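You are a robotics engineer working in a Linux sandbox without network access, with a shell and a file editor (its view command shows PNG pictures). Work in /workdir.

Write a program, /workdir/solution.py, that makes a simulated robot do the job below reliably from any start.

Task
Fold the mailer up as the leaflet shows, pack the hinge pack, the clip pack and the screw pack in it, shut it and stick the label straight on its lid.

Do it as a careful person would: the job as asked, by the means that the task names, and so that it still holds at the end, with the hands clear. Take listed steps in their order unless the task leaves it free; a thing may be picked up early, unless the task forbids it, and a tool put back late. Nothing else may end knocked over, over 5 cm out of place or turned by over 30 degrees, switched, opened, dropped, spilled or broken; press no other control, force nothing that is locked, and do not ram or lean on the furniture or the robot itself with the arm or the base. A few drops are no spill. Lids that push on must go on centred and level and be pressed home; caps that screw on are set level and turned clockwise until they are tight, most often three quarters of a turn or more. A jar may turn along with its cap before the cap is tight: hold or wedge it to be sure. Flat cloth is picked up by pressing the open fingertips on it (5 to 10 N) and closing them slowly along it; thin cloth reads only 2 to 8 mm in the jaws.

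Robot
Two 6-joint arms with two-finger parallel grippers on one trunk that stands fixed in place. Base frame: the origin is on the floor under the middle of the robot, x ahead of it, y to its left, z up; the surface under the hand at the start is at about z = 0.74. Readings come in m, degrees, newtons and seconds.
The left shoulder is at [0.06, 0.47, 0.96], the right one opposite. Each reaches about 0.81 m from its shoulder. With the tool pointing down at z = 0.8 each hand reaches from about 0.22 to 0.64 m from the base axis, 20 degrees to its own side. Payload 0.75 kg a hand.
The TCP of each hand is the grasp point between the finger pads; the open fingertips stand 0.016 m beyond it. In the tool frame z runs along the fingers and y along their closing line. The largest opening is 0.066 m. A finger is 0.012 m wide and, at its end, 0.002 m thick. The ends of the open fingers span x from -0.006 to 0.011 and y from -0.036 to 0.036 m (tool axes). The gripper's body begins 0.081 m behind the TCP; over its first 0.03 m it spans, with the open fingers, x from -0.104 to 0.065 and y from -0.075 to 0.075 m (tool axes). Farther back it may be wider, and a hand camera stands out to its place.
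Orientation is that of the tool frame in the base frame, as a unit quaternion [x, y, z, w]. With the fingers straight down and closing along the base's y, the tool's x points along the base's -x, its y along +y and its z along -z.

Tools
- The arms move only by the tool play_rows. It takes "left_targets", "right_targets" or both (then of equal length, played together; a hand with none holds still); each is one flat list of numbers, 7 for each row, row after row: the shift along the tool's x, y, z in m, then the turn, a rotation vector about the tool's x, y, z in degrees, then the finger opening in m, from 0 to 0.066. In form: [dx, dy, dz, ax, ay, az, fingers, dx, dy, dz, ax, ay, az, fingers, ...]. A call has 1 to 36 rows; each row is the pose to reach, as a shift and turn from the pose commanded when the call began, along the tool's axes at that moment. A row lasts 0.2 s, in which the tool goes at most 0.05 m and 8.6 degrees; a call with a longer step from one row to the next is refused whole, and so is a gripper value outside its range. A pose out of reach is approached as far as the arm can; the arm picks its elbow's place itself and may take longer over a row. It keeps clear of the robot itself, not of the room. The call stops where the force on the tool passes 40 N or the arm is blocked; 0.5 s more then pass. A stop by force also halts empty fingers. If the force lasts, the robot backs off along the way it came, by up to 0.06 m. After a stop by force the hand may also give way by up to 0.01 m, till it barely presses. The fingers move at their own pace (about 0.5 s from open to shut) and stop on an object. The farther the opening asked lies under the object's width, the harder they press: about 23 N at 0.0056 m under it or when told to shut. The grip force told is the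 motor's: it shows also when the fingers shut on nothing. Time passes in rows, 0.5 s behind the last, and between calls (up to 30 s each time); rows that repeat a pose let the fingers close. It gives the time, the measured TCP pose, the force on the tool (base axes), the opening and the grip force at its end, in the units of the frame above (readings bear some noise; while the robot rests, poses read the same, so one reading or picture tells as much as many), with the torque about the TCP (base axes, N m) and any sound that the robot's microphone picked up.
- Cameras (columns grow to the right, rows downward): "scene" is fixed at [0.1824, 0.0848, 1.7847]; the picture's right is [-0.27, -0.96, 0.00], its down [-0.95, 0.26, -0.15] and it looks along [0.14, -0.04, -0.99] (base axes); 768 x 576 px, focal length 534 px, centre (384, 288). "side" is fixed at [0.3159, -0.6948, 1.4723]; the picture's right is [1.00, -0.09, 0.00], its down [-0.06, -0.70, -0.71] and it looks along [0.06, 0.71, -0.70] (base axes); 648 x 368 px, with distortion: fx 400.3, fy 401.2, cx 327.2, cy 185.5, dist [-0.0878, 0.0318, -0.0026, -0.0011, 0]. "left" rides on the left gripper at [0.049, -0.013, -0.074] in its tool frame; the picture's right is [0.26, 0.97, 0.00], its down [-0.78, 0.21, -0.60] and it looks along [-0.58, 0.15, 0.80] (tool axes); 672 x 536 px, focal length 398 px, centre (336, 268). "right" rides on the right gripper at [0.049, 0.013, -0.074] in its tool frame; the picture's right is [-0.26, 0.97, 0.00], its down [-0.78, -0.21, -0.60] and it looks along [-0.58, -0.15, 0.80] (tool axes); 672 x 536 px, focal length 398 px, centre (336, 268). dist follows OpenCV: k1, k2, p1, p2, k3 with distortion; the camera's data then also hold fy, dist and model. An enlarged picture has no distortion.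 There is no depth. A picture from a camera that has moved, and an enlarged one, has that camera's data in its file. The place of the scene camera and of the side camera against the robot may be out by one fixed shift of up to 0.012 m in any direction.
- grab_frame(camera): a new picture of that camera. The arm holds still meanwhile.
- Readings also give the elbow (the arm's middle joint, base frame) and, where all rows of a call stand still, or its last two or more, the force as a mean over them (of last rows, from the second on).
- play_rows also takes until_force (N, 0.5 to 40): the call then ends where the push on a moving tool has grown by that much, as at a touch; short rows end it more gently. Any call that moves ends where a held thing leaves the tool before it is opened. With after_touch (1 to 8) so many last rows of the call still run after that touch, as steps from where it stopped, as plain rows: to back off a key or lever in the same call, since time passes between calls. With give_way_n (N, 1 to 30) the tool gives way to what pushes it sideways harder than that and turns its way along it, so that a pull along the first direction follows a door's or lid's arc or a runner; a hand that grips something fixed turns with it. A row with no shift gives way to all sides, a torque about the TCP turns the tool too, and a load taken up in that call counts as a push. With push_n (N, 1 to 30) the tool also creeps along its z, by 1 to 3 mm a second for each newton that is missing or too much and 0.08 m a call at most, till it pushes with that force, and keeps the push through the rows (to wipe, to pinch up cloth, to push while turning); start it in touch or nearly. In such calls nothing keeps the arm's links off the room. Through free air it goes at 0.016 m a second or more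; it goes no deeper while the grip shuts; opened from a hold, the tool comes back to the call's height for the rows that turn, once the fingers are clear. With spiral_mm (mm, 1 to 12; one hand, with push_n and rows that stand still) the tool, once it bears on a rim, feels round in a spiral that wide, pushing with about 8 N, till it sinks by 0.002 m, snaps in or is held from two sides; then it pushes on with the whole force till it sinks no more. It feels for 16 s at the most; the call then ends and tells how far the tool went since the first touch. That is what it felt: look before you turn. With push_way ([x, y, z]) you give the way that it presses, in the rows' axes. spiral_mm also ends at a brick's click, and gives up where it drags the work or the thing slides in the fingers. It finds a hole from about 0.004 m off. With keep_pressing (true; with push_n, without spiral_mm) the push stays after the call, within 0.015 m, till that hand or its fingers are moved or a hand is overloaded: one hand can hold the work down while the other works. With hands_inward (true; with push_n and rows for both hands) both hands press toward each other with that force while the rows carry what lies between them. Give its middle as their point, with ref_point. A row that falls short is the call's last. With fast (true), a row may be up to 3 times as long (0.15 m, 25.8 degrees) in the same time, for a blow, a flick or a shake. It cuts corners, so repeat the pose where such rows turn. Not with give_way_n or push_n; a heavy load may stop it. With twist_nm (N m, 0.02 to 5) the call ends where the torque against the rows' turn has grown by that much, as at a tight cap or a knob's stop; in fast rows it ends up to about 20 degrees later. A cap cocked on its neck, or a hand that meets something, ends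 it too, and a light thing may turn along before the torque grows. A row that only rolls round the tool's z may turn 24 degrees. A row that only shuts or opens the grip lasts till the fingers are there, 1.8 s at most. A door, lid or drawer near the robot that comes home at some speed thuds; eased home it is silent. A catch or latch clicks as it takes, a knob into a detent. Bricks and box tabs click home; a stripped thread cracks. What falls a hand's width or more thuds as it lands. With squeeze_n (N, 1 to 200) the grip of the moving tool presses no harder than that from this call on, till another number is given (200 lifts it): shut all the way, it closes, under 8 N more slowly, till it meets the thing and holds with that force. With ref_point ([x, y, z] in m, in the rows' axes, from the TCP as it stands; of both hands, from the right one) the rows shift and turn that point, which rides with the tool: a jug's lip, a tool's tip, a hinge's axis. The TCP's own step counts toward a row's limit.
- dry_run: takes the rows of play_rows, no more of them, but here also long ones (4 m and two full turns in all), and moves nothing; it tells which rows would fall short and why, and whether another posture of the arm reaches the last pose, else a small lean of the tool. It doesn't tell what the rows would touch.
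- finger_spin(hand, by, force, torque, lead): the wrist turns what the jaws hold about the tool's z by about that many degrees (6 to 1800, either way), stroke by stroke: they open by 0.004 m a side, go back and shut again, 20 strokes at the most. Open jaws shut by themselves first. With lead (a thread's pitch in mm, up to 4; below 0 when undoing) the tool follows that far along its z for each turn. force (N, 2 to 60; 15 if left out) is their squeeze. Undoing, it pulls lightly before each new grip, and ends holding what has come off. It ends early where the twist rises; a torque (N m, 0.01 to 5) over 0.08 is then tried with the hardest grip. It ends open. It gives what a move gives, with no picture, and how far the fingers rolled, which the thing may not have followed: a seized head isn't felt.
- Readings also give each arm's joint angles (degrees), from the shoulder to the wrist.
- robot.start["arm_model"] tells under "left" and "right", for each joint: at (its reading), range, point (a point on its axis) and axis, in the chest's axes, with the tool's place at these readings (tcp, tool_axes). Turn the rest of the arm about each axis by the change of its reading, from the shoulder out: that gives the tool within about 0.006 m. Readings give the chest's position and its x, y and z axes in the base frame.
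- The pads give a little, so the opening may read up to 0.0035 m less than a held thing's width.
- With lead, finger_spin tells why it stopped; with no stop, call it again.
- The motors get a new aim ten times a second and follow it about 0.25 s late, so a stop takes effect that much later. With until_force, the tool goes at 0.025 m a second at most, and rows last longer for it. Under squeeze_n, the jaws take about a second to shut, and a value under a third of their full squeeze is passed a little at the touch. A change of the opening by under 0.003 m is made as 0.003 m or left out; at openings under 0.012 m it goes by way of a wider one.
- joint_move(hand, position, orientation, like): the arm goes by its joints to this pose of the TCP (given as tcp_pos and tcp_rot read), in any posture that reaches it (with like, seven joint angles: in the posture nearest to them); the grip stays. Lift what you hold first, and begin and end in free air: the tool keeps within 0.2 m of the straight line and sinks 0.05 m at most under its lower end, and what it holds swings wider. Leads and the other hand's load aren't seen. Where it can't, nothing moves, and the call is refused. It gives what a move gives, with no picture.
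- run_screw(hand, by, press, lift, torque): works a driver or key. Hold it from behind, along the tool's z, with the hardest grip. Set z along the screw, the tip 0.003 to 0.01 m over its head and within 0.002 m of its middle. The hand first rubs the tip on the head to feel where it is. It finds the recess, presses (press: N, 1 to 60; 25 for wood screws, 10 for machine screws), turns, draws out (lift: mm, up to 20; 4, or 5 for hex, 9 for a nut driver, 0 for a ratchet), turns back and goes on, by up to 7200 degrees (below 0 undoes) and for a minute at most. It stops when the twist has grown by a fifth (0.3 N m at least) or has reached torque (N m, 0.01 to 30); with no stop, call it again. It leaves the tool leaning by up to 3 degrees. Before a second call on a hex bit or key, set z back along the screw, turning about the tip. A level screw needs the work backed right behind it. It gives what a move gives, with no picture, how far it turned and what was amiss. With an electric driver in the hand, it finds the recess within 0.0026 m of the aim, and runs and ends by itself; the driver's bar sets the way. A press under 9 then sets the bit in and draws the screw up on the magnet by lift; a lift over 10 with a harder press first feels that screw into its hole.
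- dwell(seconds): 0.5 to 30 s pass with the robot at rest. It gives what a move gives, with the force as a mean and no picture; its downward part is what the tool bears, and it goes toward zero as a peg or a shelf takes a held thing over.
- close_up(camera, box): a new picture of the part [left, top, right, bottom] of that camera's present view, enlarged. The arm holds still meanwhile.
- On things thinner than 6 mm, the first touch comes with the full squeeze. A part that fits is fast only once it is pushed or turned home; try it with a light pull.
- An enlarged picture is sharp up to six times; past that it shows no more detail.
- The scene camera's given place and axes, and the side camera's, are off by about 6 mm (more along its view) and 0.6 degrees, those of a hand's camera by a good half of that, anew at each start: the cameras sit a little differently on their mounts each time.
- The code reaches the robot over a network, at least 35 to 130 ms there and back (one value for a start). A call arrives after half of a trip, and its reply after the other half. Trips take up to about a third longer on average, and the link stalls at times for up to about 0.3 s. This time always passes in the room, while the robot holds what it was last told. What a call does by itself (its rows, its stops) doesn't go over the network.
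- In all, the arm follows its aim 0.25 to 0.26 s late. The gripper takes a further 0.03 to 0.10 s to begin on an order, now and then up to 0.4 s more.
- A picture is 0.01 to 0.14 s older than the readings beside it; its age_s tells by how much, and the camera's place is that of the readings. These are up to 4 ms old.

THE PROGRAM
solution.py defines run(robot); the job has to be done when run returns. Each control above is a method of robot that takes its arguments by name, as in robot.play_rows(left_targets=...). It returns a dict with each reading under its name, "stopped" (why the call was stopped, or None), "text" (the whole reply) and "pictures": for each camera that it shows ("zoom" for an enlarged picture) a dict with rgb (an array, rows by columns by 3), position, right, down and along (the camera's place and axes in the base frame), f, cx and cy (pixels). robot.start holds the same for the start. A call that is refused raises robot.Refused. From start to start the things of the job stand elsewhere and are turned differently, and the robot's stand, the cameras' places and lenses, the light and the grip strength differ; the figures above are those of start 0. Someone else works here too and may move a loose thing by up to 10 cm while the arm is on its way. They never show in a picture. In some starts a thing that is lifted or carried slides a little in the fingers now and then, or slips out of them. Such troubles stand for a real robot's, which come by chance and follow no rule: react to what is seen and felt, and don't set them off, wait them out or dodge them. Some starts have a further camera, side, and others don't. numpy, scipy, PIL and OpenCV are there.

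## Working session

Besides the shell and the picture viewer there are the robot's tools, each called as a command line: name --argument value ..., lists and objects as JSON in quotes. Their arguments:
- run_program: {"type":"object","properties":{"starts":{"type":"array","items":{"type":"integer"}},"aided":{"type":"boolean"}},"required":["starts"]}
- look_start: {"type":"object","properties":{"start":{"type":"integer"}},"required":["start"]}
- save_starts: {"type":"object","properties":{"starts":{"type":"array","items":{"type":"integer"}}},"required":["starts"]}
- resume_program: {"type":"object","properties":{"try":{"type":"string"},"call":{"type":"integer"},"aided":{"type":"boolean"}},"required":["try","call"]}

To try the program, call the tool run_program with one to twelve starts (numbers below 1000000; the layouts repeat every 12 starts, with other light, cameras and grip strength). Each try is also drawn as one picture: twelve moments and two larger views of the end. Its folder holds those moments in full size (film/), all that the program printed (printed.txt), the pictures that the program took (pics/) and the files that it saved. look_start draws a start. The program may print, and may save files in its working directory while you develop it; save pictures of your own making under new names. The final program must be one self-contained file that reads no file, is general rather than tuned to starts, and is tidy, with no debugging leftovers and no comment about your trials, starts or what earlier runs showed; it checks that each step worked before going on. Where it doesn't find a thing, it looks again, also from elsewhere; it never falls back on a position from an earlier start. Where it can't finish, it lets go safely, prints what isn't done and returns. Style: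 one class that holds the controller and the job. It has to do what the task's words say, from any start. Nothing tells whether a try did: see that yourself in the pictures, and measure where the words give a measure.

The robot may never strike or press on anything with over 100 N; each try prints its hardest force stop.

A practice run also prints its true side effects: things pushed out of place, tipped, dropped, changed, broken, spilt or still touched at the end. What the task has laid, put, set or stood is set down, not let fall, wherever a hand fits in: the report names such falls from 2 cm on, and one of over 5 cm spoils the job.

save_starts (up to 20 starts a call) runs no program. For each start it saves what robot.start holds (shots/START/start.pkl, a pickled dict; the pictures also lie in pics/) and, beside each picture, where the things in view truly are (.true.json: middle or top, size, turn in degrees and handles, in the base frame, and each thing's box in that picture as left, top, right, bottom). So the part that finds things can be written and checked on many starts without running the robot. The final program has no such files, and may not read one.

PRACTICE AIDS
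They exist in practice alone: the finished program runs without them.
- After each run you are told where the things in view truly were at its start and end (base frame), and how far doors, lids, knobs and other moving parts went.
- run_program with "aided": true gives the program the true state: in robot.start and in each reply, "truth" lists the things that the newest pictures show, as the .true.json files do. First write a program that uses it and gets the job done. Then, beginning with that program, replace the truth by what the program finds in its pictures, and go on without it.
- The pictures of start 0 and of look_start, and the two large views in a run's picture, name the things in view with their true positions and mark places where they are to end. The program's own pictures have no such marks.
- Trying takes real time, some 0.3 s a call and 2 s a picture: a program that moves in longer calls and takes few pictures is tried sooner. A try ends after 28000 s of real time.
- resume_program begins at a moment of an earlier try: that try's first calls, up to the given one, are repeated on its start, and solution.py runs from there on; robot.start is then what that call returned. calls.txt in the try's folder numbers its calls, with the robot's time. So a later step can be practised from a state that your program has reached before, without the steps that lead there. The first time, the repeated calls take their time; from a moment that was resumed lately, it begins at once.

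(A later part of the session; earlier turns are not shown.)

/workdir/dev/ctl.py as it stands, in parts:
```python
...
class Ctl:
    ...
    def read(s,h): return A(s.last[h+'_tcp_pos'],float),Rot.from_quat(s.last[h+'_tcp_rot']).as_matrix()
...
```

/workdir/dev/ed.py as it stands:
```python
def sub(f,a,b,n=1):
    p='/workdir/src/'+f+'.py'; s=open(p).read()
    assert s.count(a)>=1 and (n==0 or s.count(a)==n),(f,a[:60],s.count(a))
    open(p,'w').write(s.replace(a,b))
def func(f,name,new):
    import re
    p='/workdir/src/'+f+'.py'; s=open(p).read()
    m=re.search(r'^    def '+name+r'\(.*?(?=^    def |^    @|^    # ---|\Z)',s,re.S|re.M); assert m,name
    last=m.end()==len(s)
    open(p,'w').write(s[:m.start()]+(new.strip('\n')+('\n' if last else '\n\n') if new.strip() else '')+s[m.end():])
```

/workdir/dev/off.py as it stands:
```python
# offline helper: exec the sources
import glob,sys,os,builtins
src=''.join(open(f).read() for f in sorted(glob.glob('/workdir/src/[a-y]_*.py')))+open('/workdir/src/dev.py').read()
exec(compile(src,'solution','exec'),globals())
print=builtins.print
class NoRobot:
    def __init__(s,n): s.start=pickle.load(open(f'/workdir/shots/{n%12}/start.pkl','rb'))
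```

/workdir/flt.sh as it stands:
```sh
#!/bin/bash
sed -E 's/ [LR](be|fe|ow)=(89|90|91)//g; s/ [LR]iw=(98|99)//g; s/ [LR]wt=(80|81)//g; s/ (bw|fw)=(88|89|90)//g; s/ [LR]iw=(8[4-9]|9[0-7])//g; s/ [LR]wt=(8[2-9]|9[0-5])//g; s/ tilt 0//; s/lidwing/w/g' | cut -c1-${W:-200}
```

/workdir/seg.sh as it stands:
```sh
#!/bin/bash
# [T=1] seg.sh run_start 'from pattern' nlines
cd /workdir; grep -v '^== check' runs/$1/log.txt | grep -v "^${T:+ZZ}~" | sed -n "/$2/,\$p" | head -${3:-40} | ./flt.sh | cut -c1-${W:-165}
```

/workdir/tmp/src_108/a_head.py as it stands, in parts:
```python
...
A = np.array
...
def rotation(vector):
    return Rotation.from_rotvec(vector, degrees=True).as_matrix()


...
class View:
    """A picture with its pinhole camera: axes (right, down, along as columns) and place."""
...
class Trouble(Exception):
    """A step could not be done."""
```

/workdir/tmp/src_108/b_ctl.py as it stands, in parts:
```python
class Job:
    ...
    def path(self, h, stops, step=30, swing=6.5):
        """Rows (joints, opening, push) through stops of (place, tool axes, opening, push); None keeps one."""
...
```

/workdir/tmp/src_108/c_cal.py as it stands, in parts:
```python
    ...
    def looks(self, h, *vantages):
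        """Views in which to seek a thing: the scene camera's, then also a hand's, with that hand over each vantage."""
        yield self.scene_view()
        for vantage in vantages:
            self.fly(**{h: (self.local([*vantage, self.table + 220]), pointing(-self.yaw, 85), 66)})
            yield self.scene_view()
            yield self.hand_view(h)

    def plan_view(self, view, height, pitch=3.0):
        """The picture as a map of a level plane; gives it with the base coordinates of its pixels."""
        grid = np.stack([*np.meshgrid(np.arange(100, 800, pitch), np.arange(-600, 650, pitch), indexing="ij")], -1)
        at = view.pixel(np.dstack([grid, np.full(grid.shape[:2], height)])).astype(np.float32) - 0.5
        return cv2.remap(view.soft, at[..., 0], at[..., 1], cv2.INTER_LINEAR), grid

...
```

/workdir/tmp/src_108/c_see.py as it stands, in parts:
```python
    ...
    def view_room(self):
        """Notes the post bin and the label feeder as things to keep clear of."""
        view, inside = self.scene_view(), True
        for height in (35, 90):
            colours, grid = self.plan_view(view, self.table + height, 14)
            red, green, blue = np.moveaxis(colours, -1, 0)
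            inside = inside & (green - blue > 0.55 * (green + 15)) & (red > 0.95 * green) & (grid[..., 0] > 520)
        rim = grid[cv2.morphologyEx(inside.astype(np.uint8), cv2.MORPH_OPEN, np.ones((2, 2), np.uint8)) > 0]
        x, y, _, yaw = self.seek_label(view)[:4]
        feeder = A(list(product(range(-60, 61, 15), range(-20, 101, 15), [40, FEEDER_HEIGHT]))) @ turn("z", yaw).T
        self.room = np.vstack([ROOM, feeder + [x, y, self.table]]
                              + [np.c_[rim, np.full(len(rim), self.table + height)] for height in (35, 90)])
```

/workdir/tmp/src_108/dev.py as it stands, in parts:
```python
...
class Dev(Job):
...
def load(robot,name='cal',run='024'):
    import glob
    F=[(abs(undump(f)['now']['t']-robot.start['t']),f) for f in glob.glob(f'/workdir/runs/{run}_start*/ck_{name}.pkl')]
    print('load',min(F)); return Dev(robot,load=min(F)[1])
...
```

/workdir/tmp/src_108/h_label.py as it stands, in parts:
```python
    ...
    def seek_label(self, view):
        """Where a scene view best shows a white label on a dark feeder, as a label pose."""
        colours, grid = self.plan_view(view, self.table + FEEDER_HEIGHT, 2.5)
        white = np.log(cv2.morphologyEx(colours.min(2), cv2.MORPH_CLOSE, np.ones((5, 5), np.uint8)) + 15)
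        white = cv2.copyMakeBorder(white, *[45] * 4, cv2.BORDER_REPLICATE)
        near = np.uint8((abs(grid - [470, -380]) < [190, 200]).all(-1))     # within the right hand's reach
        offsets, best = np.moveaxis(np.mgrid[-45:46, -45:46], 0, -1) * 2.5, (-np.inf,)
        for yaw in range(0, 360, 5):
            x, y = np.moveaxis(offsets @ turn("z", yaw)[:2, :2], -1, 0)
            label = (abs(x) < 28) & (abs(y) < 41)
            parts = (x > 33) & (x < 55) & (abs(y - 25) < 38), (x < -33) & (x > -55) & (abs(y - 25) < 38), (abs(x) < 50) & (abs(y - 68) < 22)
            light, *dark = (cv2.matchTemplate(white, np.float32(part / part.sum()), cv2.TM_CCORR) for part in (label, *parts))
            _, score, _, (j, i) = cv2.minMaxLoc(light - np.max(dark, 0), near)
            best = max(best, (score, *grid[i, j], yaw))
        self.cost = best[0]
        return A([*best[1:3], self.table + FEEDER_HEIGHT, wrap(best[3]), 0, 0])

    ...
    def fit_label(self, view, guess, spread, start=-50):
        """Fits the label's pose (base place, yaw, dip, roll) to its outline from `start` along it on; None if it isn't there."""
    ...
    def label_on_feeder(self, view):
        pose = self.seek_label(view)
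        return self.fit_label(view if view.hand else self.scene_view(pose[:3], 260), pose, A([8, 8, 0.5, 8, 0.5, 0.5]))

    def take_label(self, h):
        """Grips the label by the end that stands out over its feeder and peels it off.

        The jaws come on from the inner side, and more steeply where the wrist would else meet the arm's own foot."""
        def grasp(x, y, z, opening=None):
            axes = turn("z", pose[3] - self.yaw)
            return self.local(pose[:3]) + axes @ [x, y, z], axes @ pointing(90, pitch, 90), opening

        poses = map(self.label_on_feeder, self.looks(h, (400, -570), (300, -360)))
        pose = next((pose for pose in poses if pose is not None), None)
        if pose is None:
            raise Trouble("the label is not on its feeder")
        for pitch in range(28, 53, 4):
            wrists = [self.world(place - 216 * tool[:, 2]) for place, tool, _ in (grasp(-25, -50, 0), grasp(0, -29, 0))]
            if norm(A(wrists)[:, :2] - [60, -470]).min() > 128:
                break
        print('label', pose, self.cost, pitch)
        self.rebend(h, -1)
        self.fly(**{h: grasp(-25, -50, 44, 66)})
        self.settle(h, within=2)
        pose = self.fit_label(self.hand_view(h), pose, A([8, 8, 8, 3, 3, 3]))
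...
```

View /workdir/tmp/a.png

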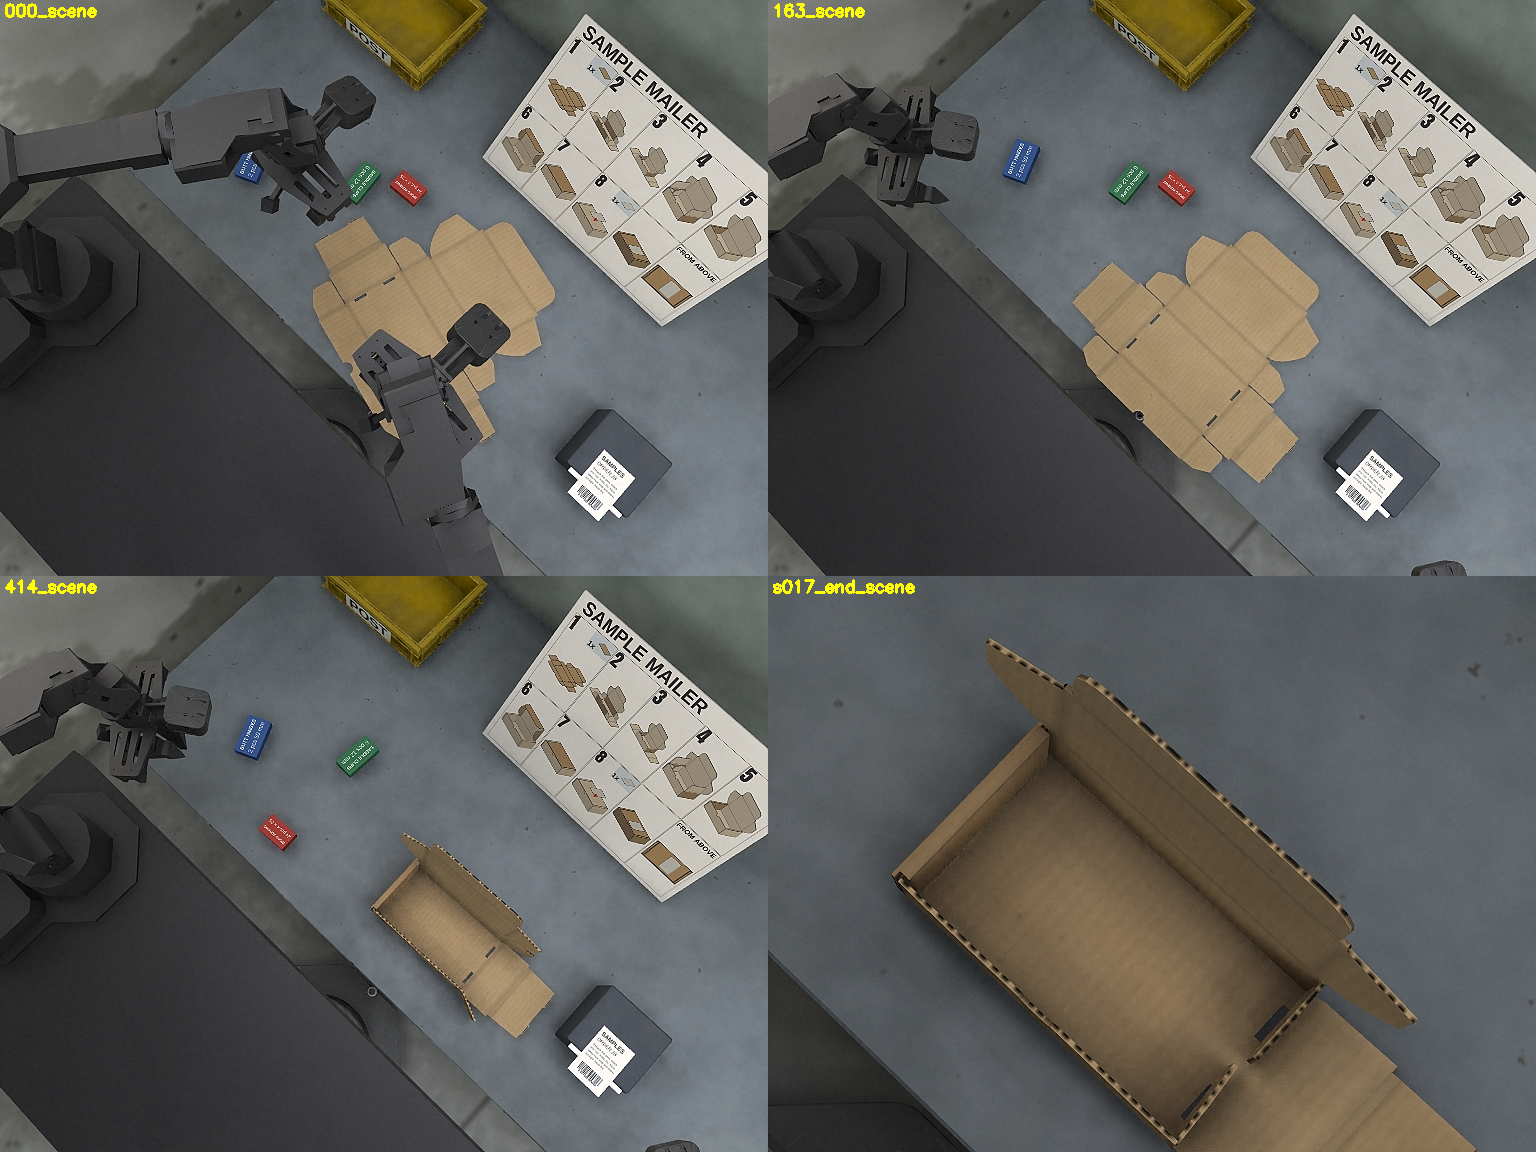

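```bash
cd /workdir && cat runs/108_start56/pics/163_scene.json 2>/dev/null | head -c 600; echo; ls runs/108_start56/pics | grep -v png | head -3; cat > tmp/d1.py <<'E'
exec(open('/workdir/dev/off.py').read())
import json,re
def pic(path):
    m=json.load(open(path[:-4]+'.json')); m['rgb']=cv2.imread(path)[:,:,::-1].copy(); return m
def job(run):
    f=sorted(glob.glob(f'/workdir/runs/{run}/ck_raising_the_lid0.pkl'))[0]
    j=Dev(None,load=f); return j
def sview(j,path):
    v=View(pic(path),j.cast['scene']); v.place,v.axes=v.place+j.scene_fix[:3],rotation(j.scene_fix[3:])@v.axes; return v
if __name__=='__main__':
    j=job('108_start56')
    v=sview(j,'/workdir/runs/108_start56/pics/163_scene.png')
    print(j.seek_label(v),j.cost)
    c,g=j.plan_view(v,j.table+75,2.5); cv2.imwrite('/workdir/tmp/a.png',cv2.resize(c[::-1,::-1,::-1],None,fx=2,fy=2))
E
python3 tmp/d1.py
```

```text
{"position": [0.2551, -0.0181, 1.8085], "right": [0.6871, -0.7266, 0.0], "down": [-0.7157, -0.6767, -0.1729], "along": [0.1256, 0.1188, -0.9849], "f": 634.2, "cx": 384.0, "cy": 288.0, "age_s": 0.112}
000_left.json
000_right.json
000_scene.json
[ 467.5  -557.5   814.55  175.      0.      0.  ] 1.5010950565338135[ WARN:0@1.170] global loadsave.cpp:1063 imwrite_ Unsupported depth image for selected encoder is fallbacked to CV_8U.
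```

View /workdir/tmp/a.png

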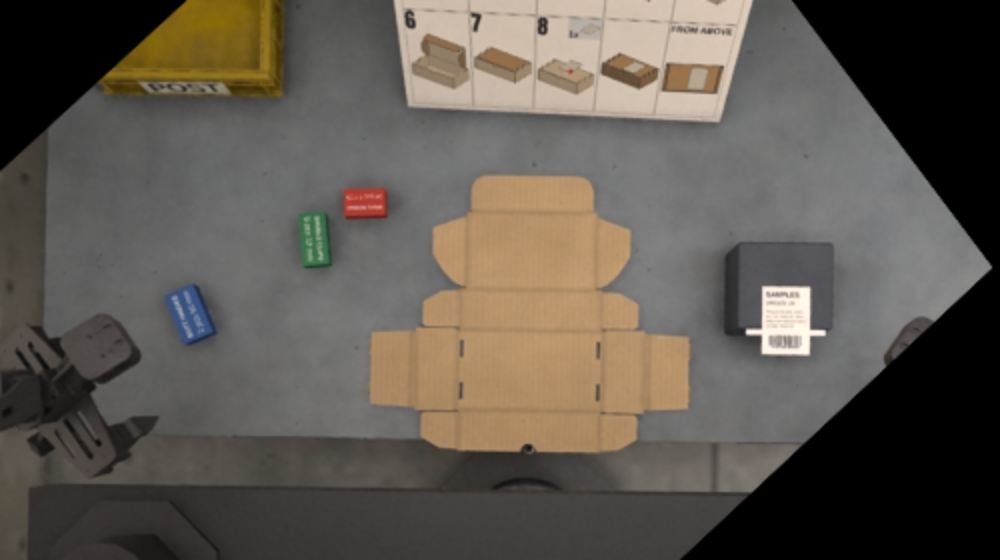

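```bash
cd /workdir && cat > tmp/e1.py <<'E'
import sys; sys.path.insert(0,'dev')
from ed import *
sub('h_label','''        white = np.log(cv2.morphologyEx(colours.min(2), cv2.MORPH_CLOSE, np.ones((5, 5), np.uint8)) + 15)
        white = cv2.copyMakeBorder(white, *[45] * 4, cv2.BORDER_REPLICATE)
''','''        white = np.log(cv2.morphologyEx(colours.min(2), cv2.MORPH_CLOSE, np.ones((5, 5), np.uint8)) + 15)
        shown = colours.any(2)
        white = cv2.copyMakeBorder(np.where(shown, white, np.median(white[shown])), *[45] * 4, cv2.BORDER_REPLICATE)
''')
sub('h_label','''    def take_label(self, h):''','''    def find_label(self):
        """The label's pose on its feeder, by the scene camera or else by the right hand's from several places."""
        for view in self.looks("right", (400, -570), (300, -360)):
            pose = self.label_on_feeder(view)
            if pose is not None:
                return pose
        raise Trouble("the label is not on its feeder")

    def take_label(self, h):''')
sub('h_label','''        poses = map(self.label_on_feeder, self.looks(h, (400, -570), (300, -360)))
        pose = next((pose for pose in poses if pose is not None), None)
        if pose is None:
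            raise Trouble("the label is not on its feeder")
''','''        pose = self.find_label()
''')
sub('c_see','''self.seek_label(view)[:4]''','''self.find_label()[:4]''')
E
python3 tmp/e1.py; cat > tmp/d2.py <<'E'
exec(open('/workdir/tmp/d1.py').read().split("if __name__")[0])
for d in sorted(glob.glob('/workdir/runs/099_start*')+glob.glob('/workdir/runs/103_start*')+glob.glob('/workdir/runs/108_start*'),key=lambda d:(int(d.split('start')[1])%12,d)):
    run=d.split('/')[-1]
    try: j=job(run)
    except Exception: continue
    P=sorted(glob.glob(d+'/pics/*_scene.png'))
    P=[p for p in P if int(p.split('/')[-1][:3])>130][:1]
    for p in P:
        try: v=sview(j,p)
        except Exception as e: print(run,e); continue
        r=j.seek_label(v); c=j.cost
        f=j.fit_label(v,r,A([8, 8, 0.5, 8, 0.5, 0.5]))
        print(run,r[[0,1,3]],round(c,2),None if f is None else f[[0,1,3]].round(),round(j.cost,2))
E
python3 tmp/d2.py
```

```text
099_start24 [ 472.5 -345.   -80. ] 0.87 [ 473. -346.  -79.] 1.0
103_start36 [ 472.5 -347.5  -80. ] 0.85 [ 470. -348.  -79.] 1.0
108_start48 [ 472.5 -347.5  -80. ] 0.78 [ 473. -347.  -79.] 1.0
099_start25 [ 435. -340. -115.] 0.84 [ 434. -339. -118.] 0.97
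103_start37 [ 435. -340. -120.] 0.87 [ 433. -339. -117.] 1.0
108_start49 [ 435.  -337.5 -120. ] 0.71 [ 434. -338. -118.] 1.0
099_start26 [ 372.5 -342.5  -85. ] 0.89 [ 370. -342.  -82.] 0.98
103_start38 [ 372.5 -342.5  -80. ] 0.72 [ 371. -343.  -82.] 0.95
108_start50 [ 367.5 -342.5  -85. ] 0.89 [ 368. -344.  -82.] 0.99
099_start27 [ 512.5 -352.5  -95. ] 0.99 [ 510. -352.  -95.] 1.0
103_start39 [ 515. -350.  -95.] 0.96 [ 513. -351.  -95.] 1.0
108_start51 [ 515.  -352.5  -95. ] 0.49 [ 511. -352.  -96.] 0.93
103_start40 [ 495.  -402.5  -90. ] 0.91 [ 494. -403.  -89.] 1.0
108_start52 [ 492.5 -402.5  -90. ] 0.84 [ 492. -404.  -89.] 1.0
099_start29 [ 525.  -337.5  -75. ] 0.76 [ 524. -340.  -76.] 0.95
103_start41 [ 525. -340.  -80.] 0.84 [ 525. -340.  -76.] 1.0
108_start53 [ 525.  -337.5  -75. ] 0.92 [ 524. -339.  -76.] 1.0
099_start30 [ 460.  -362.5  -60. ] 0.94 [ 458. -364.  -56.] 0.99
103_start42 [ 457.5 -360.   -55. ] 0.8 [ 458. -363.  -56.] 0.98
108_start54 [ 460.  -362.5  -55. ] 0.98 [ 460. -362.  -56.] 1.0
099_start31 [ 455. -405. -115.] 0.99 [ 453. -405. -115.] 1.0
103_start43 [ 475.  -407.5  175. ] 0.51 None 0.43
108_start55 [ 455. -405. -115.] 0.89 [ 455. -405. -115.] 1.0
099_start32 [ 400.  -332.5  -95. ] 0.95 [ 397. -332.  -91.] 0.96
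103_start44 [ 400.  -332.5  -90. ] 0.89 [ 399. -334.  -91.] 0.97
108_start56 [ 400.  -332.5  -90. ] 0.85 [ 398. -334.  -91.] 0.97
099_start33 [ 535.  -402.5 -115. ] 0.98 [ 535. -403. -113.] 1.0
103_start45 [ 537.5 -405.  -115. ] 0.95 [ 537. -404. -113.] 1.0
108_start57 [ 535. -405. -110.] 0.87 [ 534. -403. -113.] 1.0
103_start46 [ 432.5 -352.5 -100. ] 0.9 [ 429. -351.  -99.] 0.93
108_start58 [ 430. -350. -100.] 0.91 [ 427. -351.  -99.] 0.96
103_start47 [ 472.5 -412.5   70. ] 0.57 None 0.32
108_start59 [ 467.5 -415.    70. ] 0.56 None 0.3
```

```bash
cd /workdir && T=1 W=190 ./seg.sh 108_start59 '===== raising the lid 0' 95
```

```text
===== raising the lid 0 143 168.9
~ 145 t=172.8 r p=[ 66.7 176.7  11. ] e=[-3.3 -3.3  0. ] F=[0. 0. 0.] op=0
~ 146 t=173.6 r p=[ 69.7 180.8  10.9] e=[-0.3  0.8 -0.1] F=[0. 0. 0.] op=0
~ 147 t=174.4 r p=[ 70.8 181.   10.4] e=[ 0.8  1.  -0.6] F=[0. 0. 0.] op=0
~ 148 t=175.2 r p=[ 70.3 179.8  12.1] e=[ 0.3 -0.2  1.1] F=[0. 0. 0.] op=0
~ 149 t=176.1 r p=[ 70.5 179.2  10.8] e=[ 0.5 -0.8 -0.2] F=[0. 0. 0.] op=0
~ 150 t=178.1 r p=[ 69.3 180.    5.2] e=[-0.7  0.   2.2] F=[  0.   0. -22.] op=0
~ 152 t=181.7 l p=[-109.6  178.9   10.7] e=[-0.5 -1.1  0.1] F=[0. 0. 0.] op=66 | r p=[ 69.2 180.    5.3] e=[-0.8  0.   2.3] F=[  0.   0. -22.] op=0
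~ 153 t=182.6 l p=[-109.4  179.6    9.4] e=[-0.4 -0.4 -1.2] F=[0. 0. 0.] op=66 | r p=[ 69.2 180.    5.3] e=[-0.8  0.   2.3] F=[  0.   0. -22.] op=0
~ 154 t=183.4 l p=[-109.4  180.5    9.9] e=[-0.3  0.5 -0.7] F=[0. 0. 0.] op=66 | r p=[ 69.2 180.    5.3] e=[-0.8  0.   2.3] F=[  0.   0. -22.] op=0
~ 155 t=184.8 l p=[-108.3  181.7    4.2] e=[-0.3  1.7 -0.4] F=[ 0.  0. -4.] op=66 | r p=[ 69.2 180.    5.3] e=[-0.8  0.   2.3] F=[  0.   0. -22.] op=0
~ 156 t=186.3 l p=[-100.   180.3    4.7] e=[-0.   0.3  0.5] F=[ 3.  -0.  -1.5] op=66 | r p=[ 69.1 180.1   5.3] e=[-0.9  0.1  2.3] F=[ -2.4   0.  -22. ] op=0
~ 157 t=187.3 l p=[-100.   180.3    4.7] e=[-0.   0.3  0.5] F=[ 3. -0. -5.] op=66 | r p=[ 69.1 180.1   5.2] e=[-0.9  0.1  2.2] F=[ -2.4   0.  -22. ] op=0
~ 158 t=188.4 l p=[-100.   180.7    4.9] e=[-0.   0.7  0.7] F=[ 4.5 -0.   0. ] op=66 | r p=[ 69.  180.2   5.3] e=[-1.   0.2  2.3] F=[ -3.6   0.  -22. ] op=0
~ 159 t=191.3 l p=[-93.  181.1  29.6] e=[-0.7  1.1  0.3] F=[ 3.9 -0.  -1.1] op=66 | r p=[ 69.2 180.2   5.2] e=[-0.8  0.2  2.2] F=[ -3.1   0.  -22. ] op=0
crank 4.5 -0.4 -0.0 [-0.72  1.15  0.25]
~ 160 t=192.7 l p=[-108.6  180.7   30.1] e=[0.4 0.7 0.7] F=[0. 0. 0.] op=66 | r p=[ 69.5 179.9   5.2] e=[-0.5 -0.1  2.2] F=[ -0.   0. -22.] op=0
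~ 161 t=195.5 r p=[ 69.1 178.4  32.6] e=[-0.9 -1.6 -0.4] F=[0. 0. 0.] op=10
~ 163 t=201.7 r p=[ 26.2 -21.8  14.2] e=[1.2 0.2 0.2] F=[0. 0. 0.] op=66
~ 164 t=202.5 r p=[ 25.  -21.8  13.9] e=[ 0.   0.2 -0.1] F=[0. 0. 0.] op=66
TEXT 165 204.5 right hand out of reach, approached as far as the arm can: row 7 (row 7: the arm would meet the robot's body; short by 0.009 m and 2.0 degrees)
~ 165 t=204.5 r p=[ 25.5 -21.3   6.3] e=[0. 0. 0.] F=[0. 0. 0.] op=66
Trouble with raising the lid: a hand fell short of its way
~ 166 t=207.1 l p=[-116.4  180.2  104.7] e=[1.6 0.2 0.9] F=[0. 0. 0.] op=66
TEXT 167 208.6 right hand out of reach, approached as far as the arm can: row 4 (row 4: the arm would meet the robot's body; short by 0.011 m and 0.0 degrees)
~ 167 t=208.6 r p=[ 25.8 -22.6   6.6] e=[0. 0. 0.] F=[0. 0. 0.] op=66
~ 168 t=211.0 r p=[ 29.2 -43.   51.6] e=[  3.4 -20.4 -20. ] F=[0. 0. 0.] op=66
     fit 0.996 [326.5 -14.9] -89.7 front=2 back=1
===== raising the lid 1 171 214.6
~ 173 t=219.7 r p=[ 25.2 -23.3  12.3] e=[ 0.2 -1.3 -1.7] F=[0. 0. 0.] op=66
~ 174 t=220.6 r p=[ 23.2 -22.1  14.4] e=[-1.8 -0.1  0.4] F=[0. 0. 0.] op=66
~ 175 t=221.4 r p=[ 25.2 -21.8  15.4] e=[0.2 0.2 1.4] F=[0. 0. 0.] op=66
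~ 176 t=222.2 r p=[ 25.6 -21.8  13.6] e=[ 0.6  0.2 -0.4] F=[0. 0. 0.] op=66
TEXT 177 223.6 right hand out of reach, approached as far as the arm can: row 4 (row 4: the arm would meet the robot's body; short by 0.004 m and 1.0 degrees)
~ 177 t=223.6 r p=[ 26.7 -20.9   5.8] e=[0. 0. 0.] F=[0. 0. 0.] op=66
Trouble with raising the lid: a hand fell short of its way
TEXT 178 225.0 right hand out of reach, approached as far as the arm can: row 4 (row 4: the arm would meet the robot's body; short by 0.011 m and 0.0 degrees)
~ 178 t=225.0 r p=[ 26.8 -21.9   6.3] e=[0. 0. 0.] F=[0. 0. 0.] op=66
TEXT 179 226.4 right hand out of reach, approached as far as the arm can: row 4 (row 4: the arm would meet the robot's body; short by 0.011 m and 0.0 degrees)
~ 179 t=226.4 r p=[ 27.9 -24.3   6.7] e=[0. 0. 0.] F=[0. 0. 0.] op=66
~ 180 t=228.2 r p=[ 28.1 -27.6  35.8] e=[ 0.2 -3.3 -0.9] F=[0. 0. 0.] op=66
     fit 0.996 [323.3 -15.8] -90.0 front=2 back=1
===== raising the lid 2 183 231.8
~ 185 t=236.8 r p=[ 16.3 -11.3  11.3] e=[1.3 0.7 0.3] F=[0. 0. 0.] op=0
~ 186 t=237.7 r p=[ 16.4 -12.7   8.7] e=[ 1.4 -0.7 -2.3] F=[0. 0. 0.] op=0
~ 187 t=238.7 r p=[ 13.  -11.7  13.1] e=[-2.   0.3  2.1] F=[0. 0. 0.] op=0
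~ 188 t=239.5 r p=[ 13.5 -11.2  12.8] e=[-1.5  0.8  1.8] F=[0. 0. 0.] op=0
~ 189 t=240.3 r p=[ 17.1 -12.6   8.9] e=[ 2.1 -0.6 -2.1] F=[0. 0. 0.] op=0
~ 190 t=241.7 r p=[ 18.  -13.    1.4] e=[ 3.  -1.  -1.6] F=[  0.   0. -12.] op=0
~ 191 t=242.8 r p=[15.3 -2.1  1.6] e=[ 1.2 -4.8 -1.4] F=[ -0.2   2.8 -12. ] op=0
~ 192 t=243.8 r p=[15.5  2.4  1.7] e=[ 1.4 -0.3 -1.3] F=[ -0.3   3.5 -12. ] op=0
~ 193 t=246.0 r p=[15.   4.3 31.6] e=[ 0.8  1.6 -1.4] F=[0. 0. 0.] op=10
     fit 0.996 [340.2 -14.5] -89.4 front=2 back=1
~ 197 t=252.9 r p=[ 67.2 182.3  14. ] e=[-2.8  2.3  3. ] F=[0. 0. 0.] op=0
~ 198 t=253.7 r p=[ 69.3 179.8  11. ] e=[-0.7 -0.2 -0. ] F=[0. 0. 0.] op=0
~ 199 t=255.7 r p=[ 70.  179.6   5.3] e=[ 0.  -0.4  2.3] F=[  0.   0. -22.] op=0
~ 201 t=259.4 l p=[-109.4  179.4    9.5] e=[-0.4 -0.6 -1.1] F=[0. 0. 0.] op=66 | r p=[ 70.  179.5   5.3] e=[-0.  -0.5  2.3] F=[  0.   0. -22.] op=0
~ 202 t=260.2 l p=[-108.2  178.7    9.7] e=[ 0.9 -1.3 -0.9] F=[0. 0. 0.] op=66 | r p=[ 70.  179.5   5.3] e=[-0.  -0.5  2.3] F=[  0.   0. -22.] op=0
~ 203 t=261.0 l p=[-107.3  181.3   13.4] e=[1.7 1.3 2.9] F=[0. 0. 0.] op=66 | r p=[ 70.  179.5   5.3] e=[-0.  -0.5  2.3] F=[  0.   0. -22.] op=0
~ 204 t=261.9 l p=[-109.7  180.8   10.6] e=[-0.7  0.8  0. ] F=[0. 0. 0.] op=66 | r p=[ 70.  179.6   5.3] e=[ 0.  -0.4  2.3] F=[  0.   0. -22.] op=0
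~ 205 t=263.3 l p=[-110.2  182.1    4.2] e=[-2.2  2.1 -0.4] F=[ 0.  0. -4.] op=66 | r p=[ 70.1 179.6   5.3] e=[ 0.1 -0.4  2.3] F=[  0.   0. -22.] op=0
~ 206 t=264.7 l p=[-97.  178.5   5.1] e=[ 3.  -1.5  0.9] F=[ 3.  -0.  -1.5] op=66 | r p=[ 69.9 179.6   5.3] e=[-0.1 -0.4  2.3] F=[ -2.4   0.  -22. ] op=0
~ 207 t=265.7 l p=[-97.1 178.4   5.1] e=[ 2.9 -1.6  0.9] F=[ 3. -0. -5.] op=66 | r p=[ 69.9 179.6   5.2] e=[-0.1 -0.4  2.2] F=[ -2.4   0.  -22. ] op=0
~ 208 t=266.7 l p=[-97.  178.8   5.3] e=[ 3.  -1.2  1.1] F=[ 4.5 -0.   0. ] op=66 | r p=[ 69.9 179.8   5.2] e=[-0.1 -0.2  2.2] F=[ -3.6   0.  -22. ] op=0
~ 209 t=269.6 l p=[-66.4 162.9  29.3] e=[ 23.  -17.1  -0. ] F=[ 3.9 -0.  -1.1] op=66 | r p=[ 70.  179.7   5.3] e=[-0.  -0.3  2.3] F=[ -3.1   0.  -22. ] op=0
crank 4.5 -0.4 3.0 [ 22.99 -17.11  -0.02]
~ 210 t=271.0 l p=[-111.   180.9   29.9] e=[-2.   0.9  0.5] F=[0. 0. 0.] op=66 | r p=[ 70.2 179.6   5.2] e=[ 0.2 -0.4  2.2] F=[ -0.   0. -22.] op=0
~ 211 t=273.6 r p=[ 70.4 179.5  31.1] e=[ 0.4 -0.5 -1.9] F=[0. 0. 0.] op=10
~ 213 t=279.8 r p=[ 25.1 -22.8  13.3] e=[ 0.1 -0.8 -0.7] F=[0. 0. 0.] op=66
~ 214 t=280.6 r p=[ 24.1 -21.8  14.2] e=[-0.9  0.2  0.2] F=[0. 0. 0.] op=66
~ 215 t=281.4 r p=[ 24.6 -21.6  13.8] e=[-0.4  0.4 -0.2] F=[0. 0. 0.] op=66
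~ 216 t=283.4 r p=[ 26.2 -19.8   6.7] e=[1.2 2.2 0.7] F=[  0.   0. -22.] op=65
~ 218 t=288.3 l p=[-114.2  181.7   33.2] e=[-0.6  1.7 -1.2] F=[0. 0. 0.] op=66 | r p=[ 26.3 -19.7   6.8] e=[1.3 2.3 0.8] F=[  0.   0. -22.] op=65
~ 219 t=289.1 l p=[-113.7  179.4   34.7] e=[-0.1 -0.6  0.3] F=[0. 0. 0.] op=66 | r p=[ 26.4 -19.8   6.8] e=[1.4 2.2 0.8] F=[  0.   0. -22.] op=65
~ 220 t=290.4 l p=[-114.1  178.3   27.7] e=[-0.5 -1.7  0.3] F=[ 0.  0. -3.] op=65 | r p=[ 26.4 -19.6   6.7] e=[1.4 2.4 0.7] F=[  0.   0. -22.] op=65
~ 221 t=292.6 l p=[-81.5 175.7  32. ] e=[ 6.1 -4.3  2.3] F=[1. 0. 0.] op=66 | r p=[ 26.3 -19.7   6.8] e=[1.3 2.3 0.8] F=[ -0.8   0.  -22. ] op=65
~ 223 t=301.3 l p=[-94.4   2.5 132.7] e=[ 2.2 -7.5  0.5] F=[ 0.  -1.1  0. ] op=66 | r p=[ 26.5 -20.    6.9] e=[1.5 2.  0.9] F=[  0.    0.9 -22. ] op=65
  more -7.3 -0.8
~ 224 t=302.4 l p=[-94.7   5.1 134.1] e=[ 1.9 -4.9  1.9] F=[ 0.  -0.3  0.2] op=66 | r p=[ 26.4 -20.    6.9] e=[1.4 2.  0.9] F=[ -0.    0.2 -22. ] op=65
  more -4.4 -1.3
~ 225 t=303.4 l p=[-95.2   7.3 134.7] e=[ 1.5 -2.7  2.5] F=[0.  0.2 0.3] op=66 | r p=[ 26.4 -20.    6.9] e=[1.4 2.  0.9] F=[ -0.   -0.2 -22. ] op=65
  more -2.1 -1.5
~ 226 t=304.4 l p=[-95.3   7.5 134.8] e=[ 1.3 -2.5  2.6] F=[0.  0.4 0.3] op=66 | r p=[ 26.4 -20.    6.9] e=[1.4 2.  0.9] F=[ -0.   -0.3 -22. ] op=65
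held t=314.0 l p=[-95.5   8.  135.7] err=[ 1.1 -2.   3.5] rot=[ 0.2 -0.5 -0.1] op=66.0
~ 228 t=317.2 l p=[-95.1 112.7 116. ] e=[ 0.3 -2.5  0. ] F=[0. 0. 0.] op=66 | r p=[ 26.4 -20.2   6.9] e=[1.4 1.8 0.9] F=[  0.  -0. -22.] op=65
~ 229 t=318.4 l p=[-151.9  107.4  133.4] e=[0.5 0.5 0.9] F=[0. 0. 0.] op=66 | r p=[ 26.4 -20.2   6.9] e=[1.4 1.8 0.9] F=[  0.  -0. -22.] op=66
~ 230 t=321.1 r p=[ 25.  -19.9  36.4] e=[-0.   2.1  0.4] F=[0. 0. 0.] op=66
     fit 0.945 [340.8 -12.4] -89.6 front=2 back=1
===== raising the lid 3 232 324.0
~ 234 t=329.0 r p=[ 21.7 -22.6  14.1] e=[-3.3 -0.6  0.1] F=[0. 0. 0.] op=66
~ 235 t=329.8 r p=[ 26.9 -22.3  13.1] e=[ 1.9 -0.3 -0.9] F=[0. 0. 0.] op=66
~ 236 t=330.7 r p=[ 26.3 -22.5  12.8] e=[ 1.3 -0.5 -1.2] F=[0. 0. 0.] op=66
~ 237 t=331.5 r p=[ 24.9 -21.5  13.6] e=[-0.1  0.5 -0.4] F=[0. 0. 0.] op=66
TEXT 238 333.5 right hand out of reach, approached as far as the arm can: row 7 (row 7: the arm would meet the robot's body; short by 0.004 m and 1.0 degrees)
~ 238 t=333.5 r p=[ 26.2 -20.6   6.3] e=[0. 0. 0.] F=[0. 0. 0.] op=65
```

```bash
cd /workdir && for d in runs/09[4-9]_* runs/10*; do awk -v d=$d '/^=====/{s=$0} /out of reach/{print d, s, "::", $0}' $d/log.txt; done | sed -E 's/hand out of reach, approached as far as the arm can//' | cut -c1-210 | head -40; python3 - <<'E'
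exec(open('/workdir/tmp/d1.py').read().split("if __name__")[0])
o=[]
for run in ('103_start43','103_start47','108_start59','108_start51'):
    j=job(run); p=[p for p in sorted(glob.glob(f'/workdir/runs/{run}/pics/*_scene.png')) if int(p.split('/')[-1][:3])>130][0]
    c,g=j.plan_view(sview(j,p),j.table+75,2.5); o.append(cv2.resize(c[::-1,::-1,::-1][40:240,300:500].clip(0,255).astype(np.uint8),None,fx=2,fy=2))
cv2.imwrite('/workdir/tmp/a.png',np.hstack(o))
E
```

```text
runs/094_start6 ===== the label 0 868 1329.4 :: TEXT 920 1388.4 right : row 5 (row 5: the arm would meet the robot's body; short by 0.007 m and 0.0 degrees)
runs/094_start6 ===== the label 0 868 1329.4 :: TEXT 921 1390.0 right : row 4 (row 4: the arm would meet the robot's body; short by 0.017 m and 0.0 degrees)
runs/094_start8 ===== the left inner wall 1 396 626.9 :: TEXT 412 659.4 left : row 16 (row 16: joint 6 at its end (1 is at the shoulder); short by 0.014 m and 5.0 degrees)
runs/094_start8 ===== the left inner wall 2 419 675.6 :: TEXT 447 725.0 left : row 16 (row 16: joint 6 at its end (1 is at the shoulder); short by 0.012 m and 5.0 degrees)
runs/094_start8 ===== the left inner wall 3 454 741.2 :: TEXT 468 772.9 left : row 16 (row 16: joint 6 at its end (1 is at the shoulder); short by 0.014 m and 5.0 degrees)
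runs/103_start38 ===== the label 0 706 1312.5 :: TEXT 727 1341.3 right : row 2 (row 2: the arm would meet the robot's body; short by 0.006 m and 0.0 degrees)
runs/103_start38 ===== the label 0 706 1312.5 :: TEXT 728 1342.9 right : row 4 (row 4: the arm would meet the robot's body; short by 0.013 m and 0.0 degrees)
runs/103_start38 ===== the label 1 735 1351.7 :: TEXT 742 1362.7 right : row 1 (row 1: the arm would meet the robot's body; short by 0.005 m and 0.0 degrees)
runs/103_start38 ===== the label 1 735 1351.7 :: TEXT 743 1364.9 right : row 7 (row 7: the arm would meet the robot's body; short by 0.011 m and 0.0 degrees)
runs/103_start38 ===== the label 2 750 1373.3 :: TEXT 758 1385.1 right : row 1 (row 1: the arm would meet the robot's body; short by 0.004 m and 0.0 degrees)
runs/103_start38 ===== the label 2 750 1373.3 :: TEXT 759 1387.2 right : row 7 (row 7: the arm would meet the robot's body; short by 0.013 m and 0.0 degrees)
runs/103_start38 ===== the label 3 766 1395.9 :: TEXT 773 1407.4 right : row 1 (row 1: the arm would meet the robot's body; short by 0.005 m and 0.0 degrees)
runs/103_start38 ===== the label 3 766 1395.9 :: TEXT 774 1409.6 right : row 7 (row 7: the arm would meet the robot's body; short by 0.011 m and 0.0 degrees)
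runs/105_start38 ===== the label 0 706 1312.5 :: TEXT 731 1343.0 right : row 1 (row 1: the arm would meet the robot's body; short by 0.005 m and 1.0 degrees)
runs/105_start38 ===== the label 1 738 1351.8 :: TEXT 746 1363.0 right : row 8 (row 8: the arm would meet the robot's body; short by 0.004 m and 0.0 degrees)
runs/105_start38 ===== the label 2 753 1371.5 :: TEXT 761 1382.2 right : row 8 (row 8: the arm would meet the robot's body; short by 0.005 m and 0.0 degrees)
runs/105_start38 ===== the label 3 768 1390.9 :: TEXT 776 1401.6 right : row 1 (row 1: the arm would meet the robot's body; short by 0.005 m and 1.0 degrees)
runs/108_start59 ===== raising the lid 0 143 168.9 :: TEXT 165 204.5 right : row 7 (row 7: the arm would meet the robot's body; short by 0.009 m and 2.0 degrees)
runs/108_start59 ===== raising the lid 0 143 168.9 :: TEXT 167 208.6 right : row 4 (row 4: the arm would meet the robot's body; short by 0.011 m and 0.0 degrees)
runs/108_start59 ===== raising the lid 1 171 214.6 :: TEXT 177 223.6 right : row 4 (row 4: the arm would meet the robot's body; short by 0.004 m and 1.0 degrees)
runs/108_start59 ===== raising the lid 1 171 214.6 :: TEXT 178 225.0 right : row 4 (row 4: the arm would meet the robot's body; short by 0.011 m and 0.0 degrees)
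runs/108_start59 ===== raising the lid 1 171 214.6 :: TEXT 179 226.4 right : row 4 (row 4: the arm would meet the robot's body; short by 0.011 m and 0.0 degrees)
runs/108_start59 ===== raising the lid 3 232 324.0 :: TEXT 238 333.5 right : row 7 (row 7: the arm would meet the robot's body; short by 0.004 m and 1.0 degrees)
runs/108_start59 ===== raising the lid 3 232 324.0 :: TEXT 239 334.9 right : row 4 (row 4: the arm would meet the robot's body; short by 0.007 m and 0.0 degrees)
```

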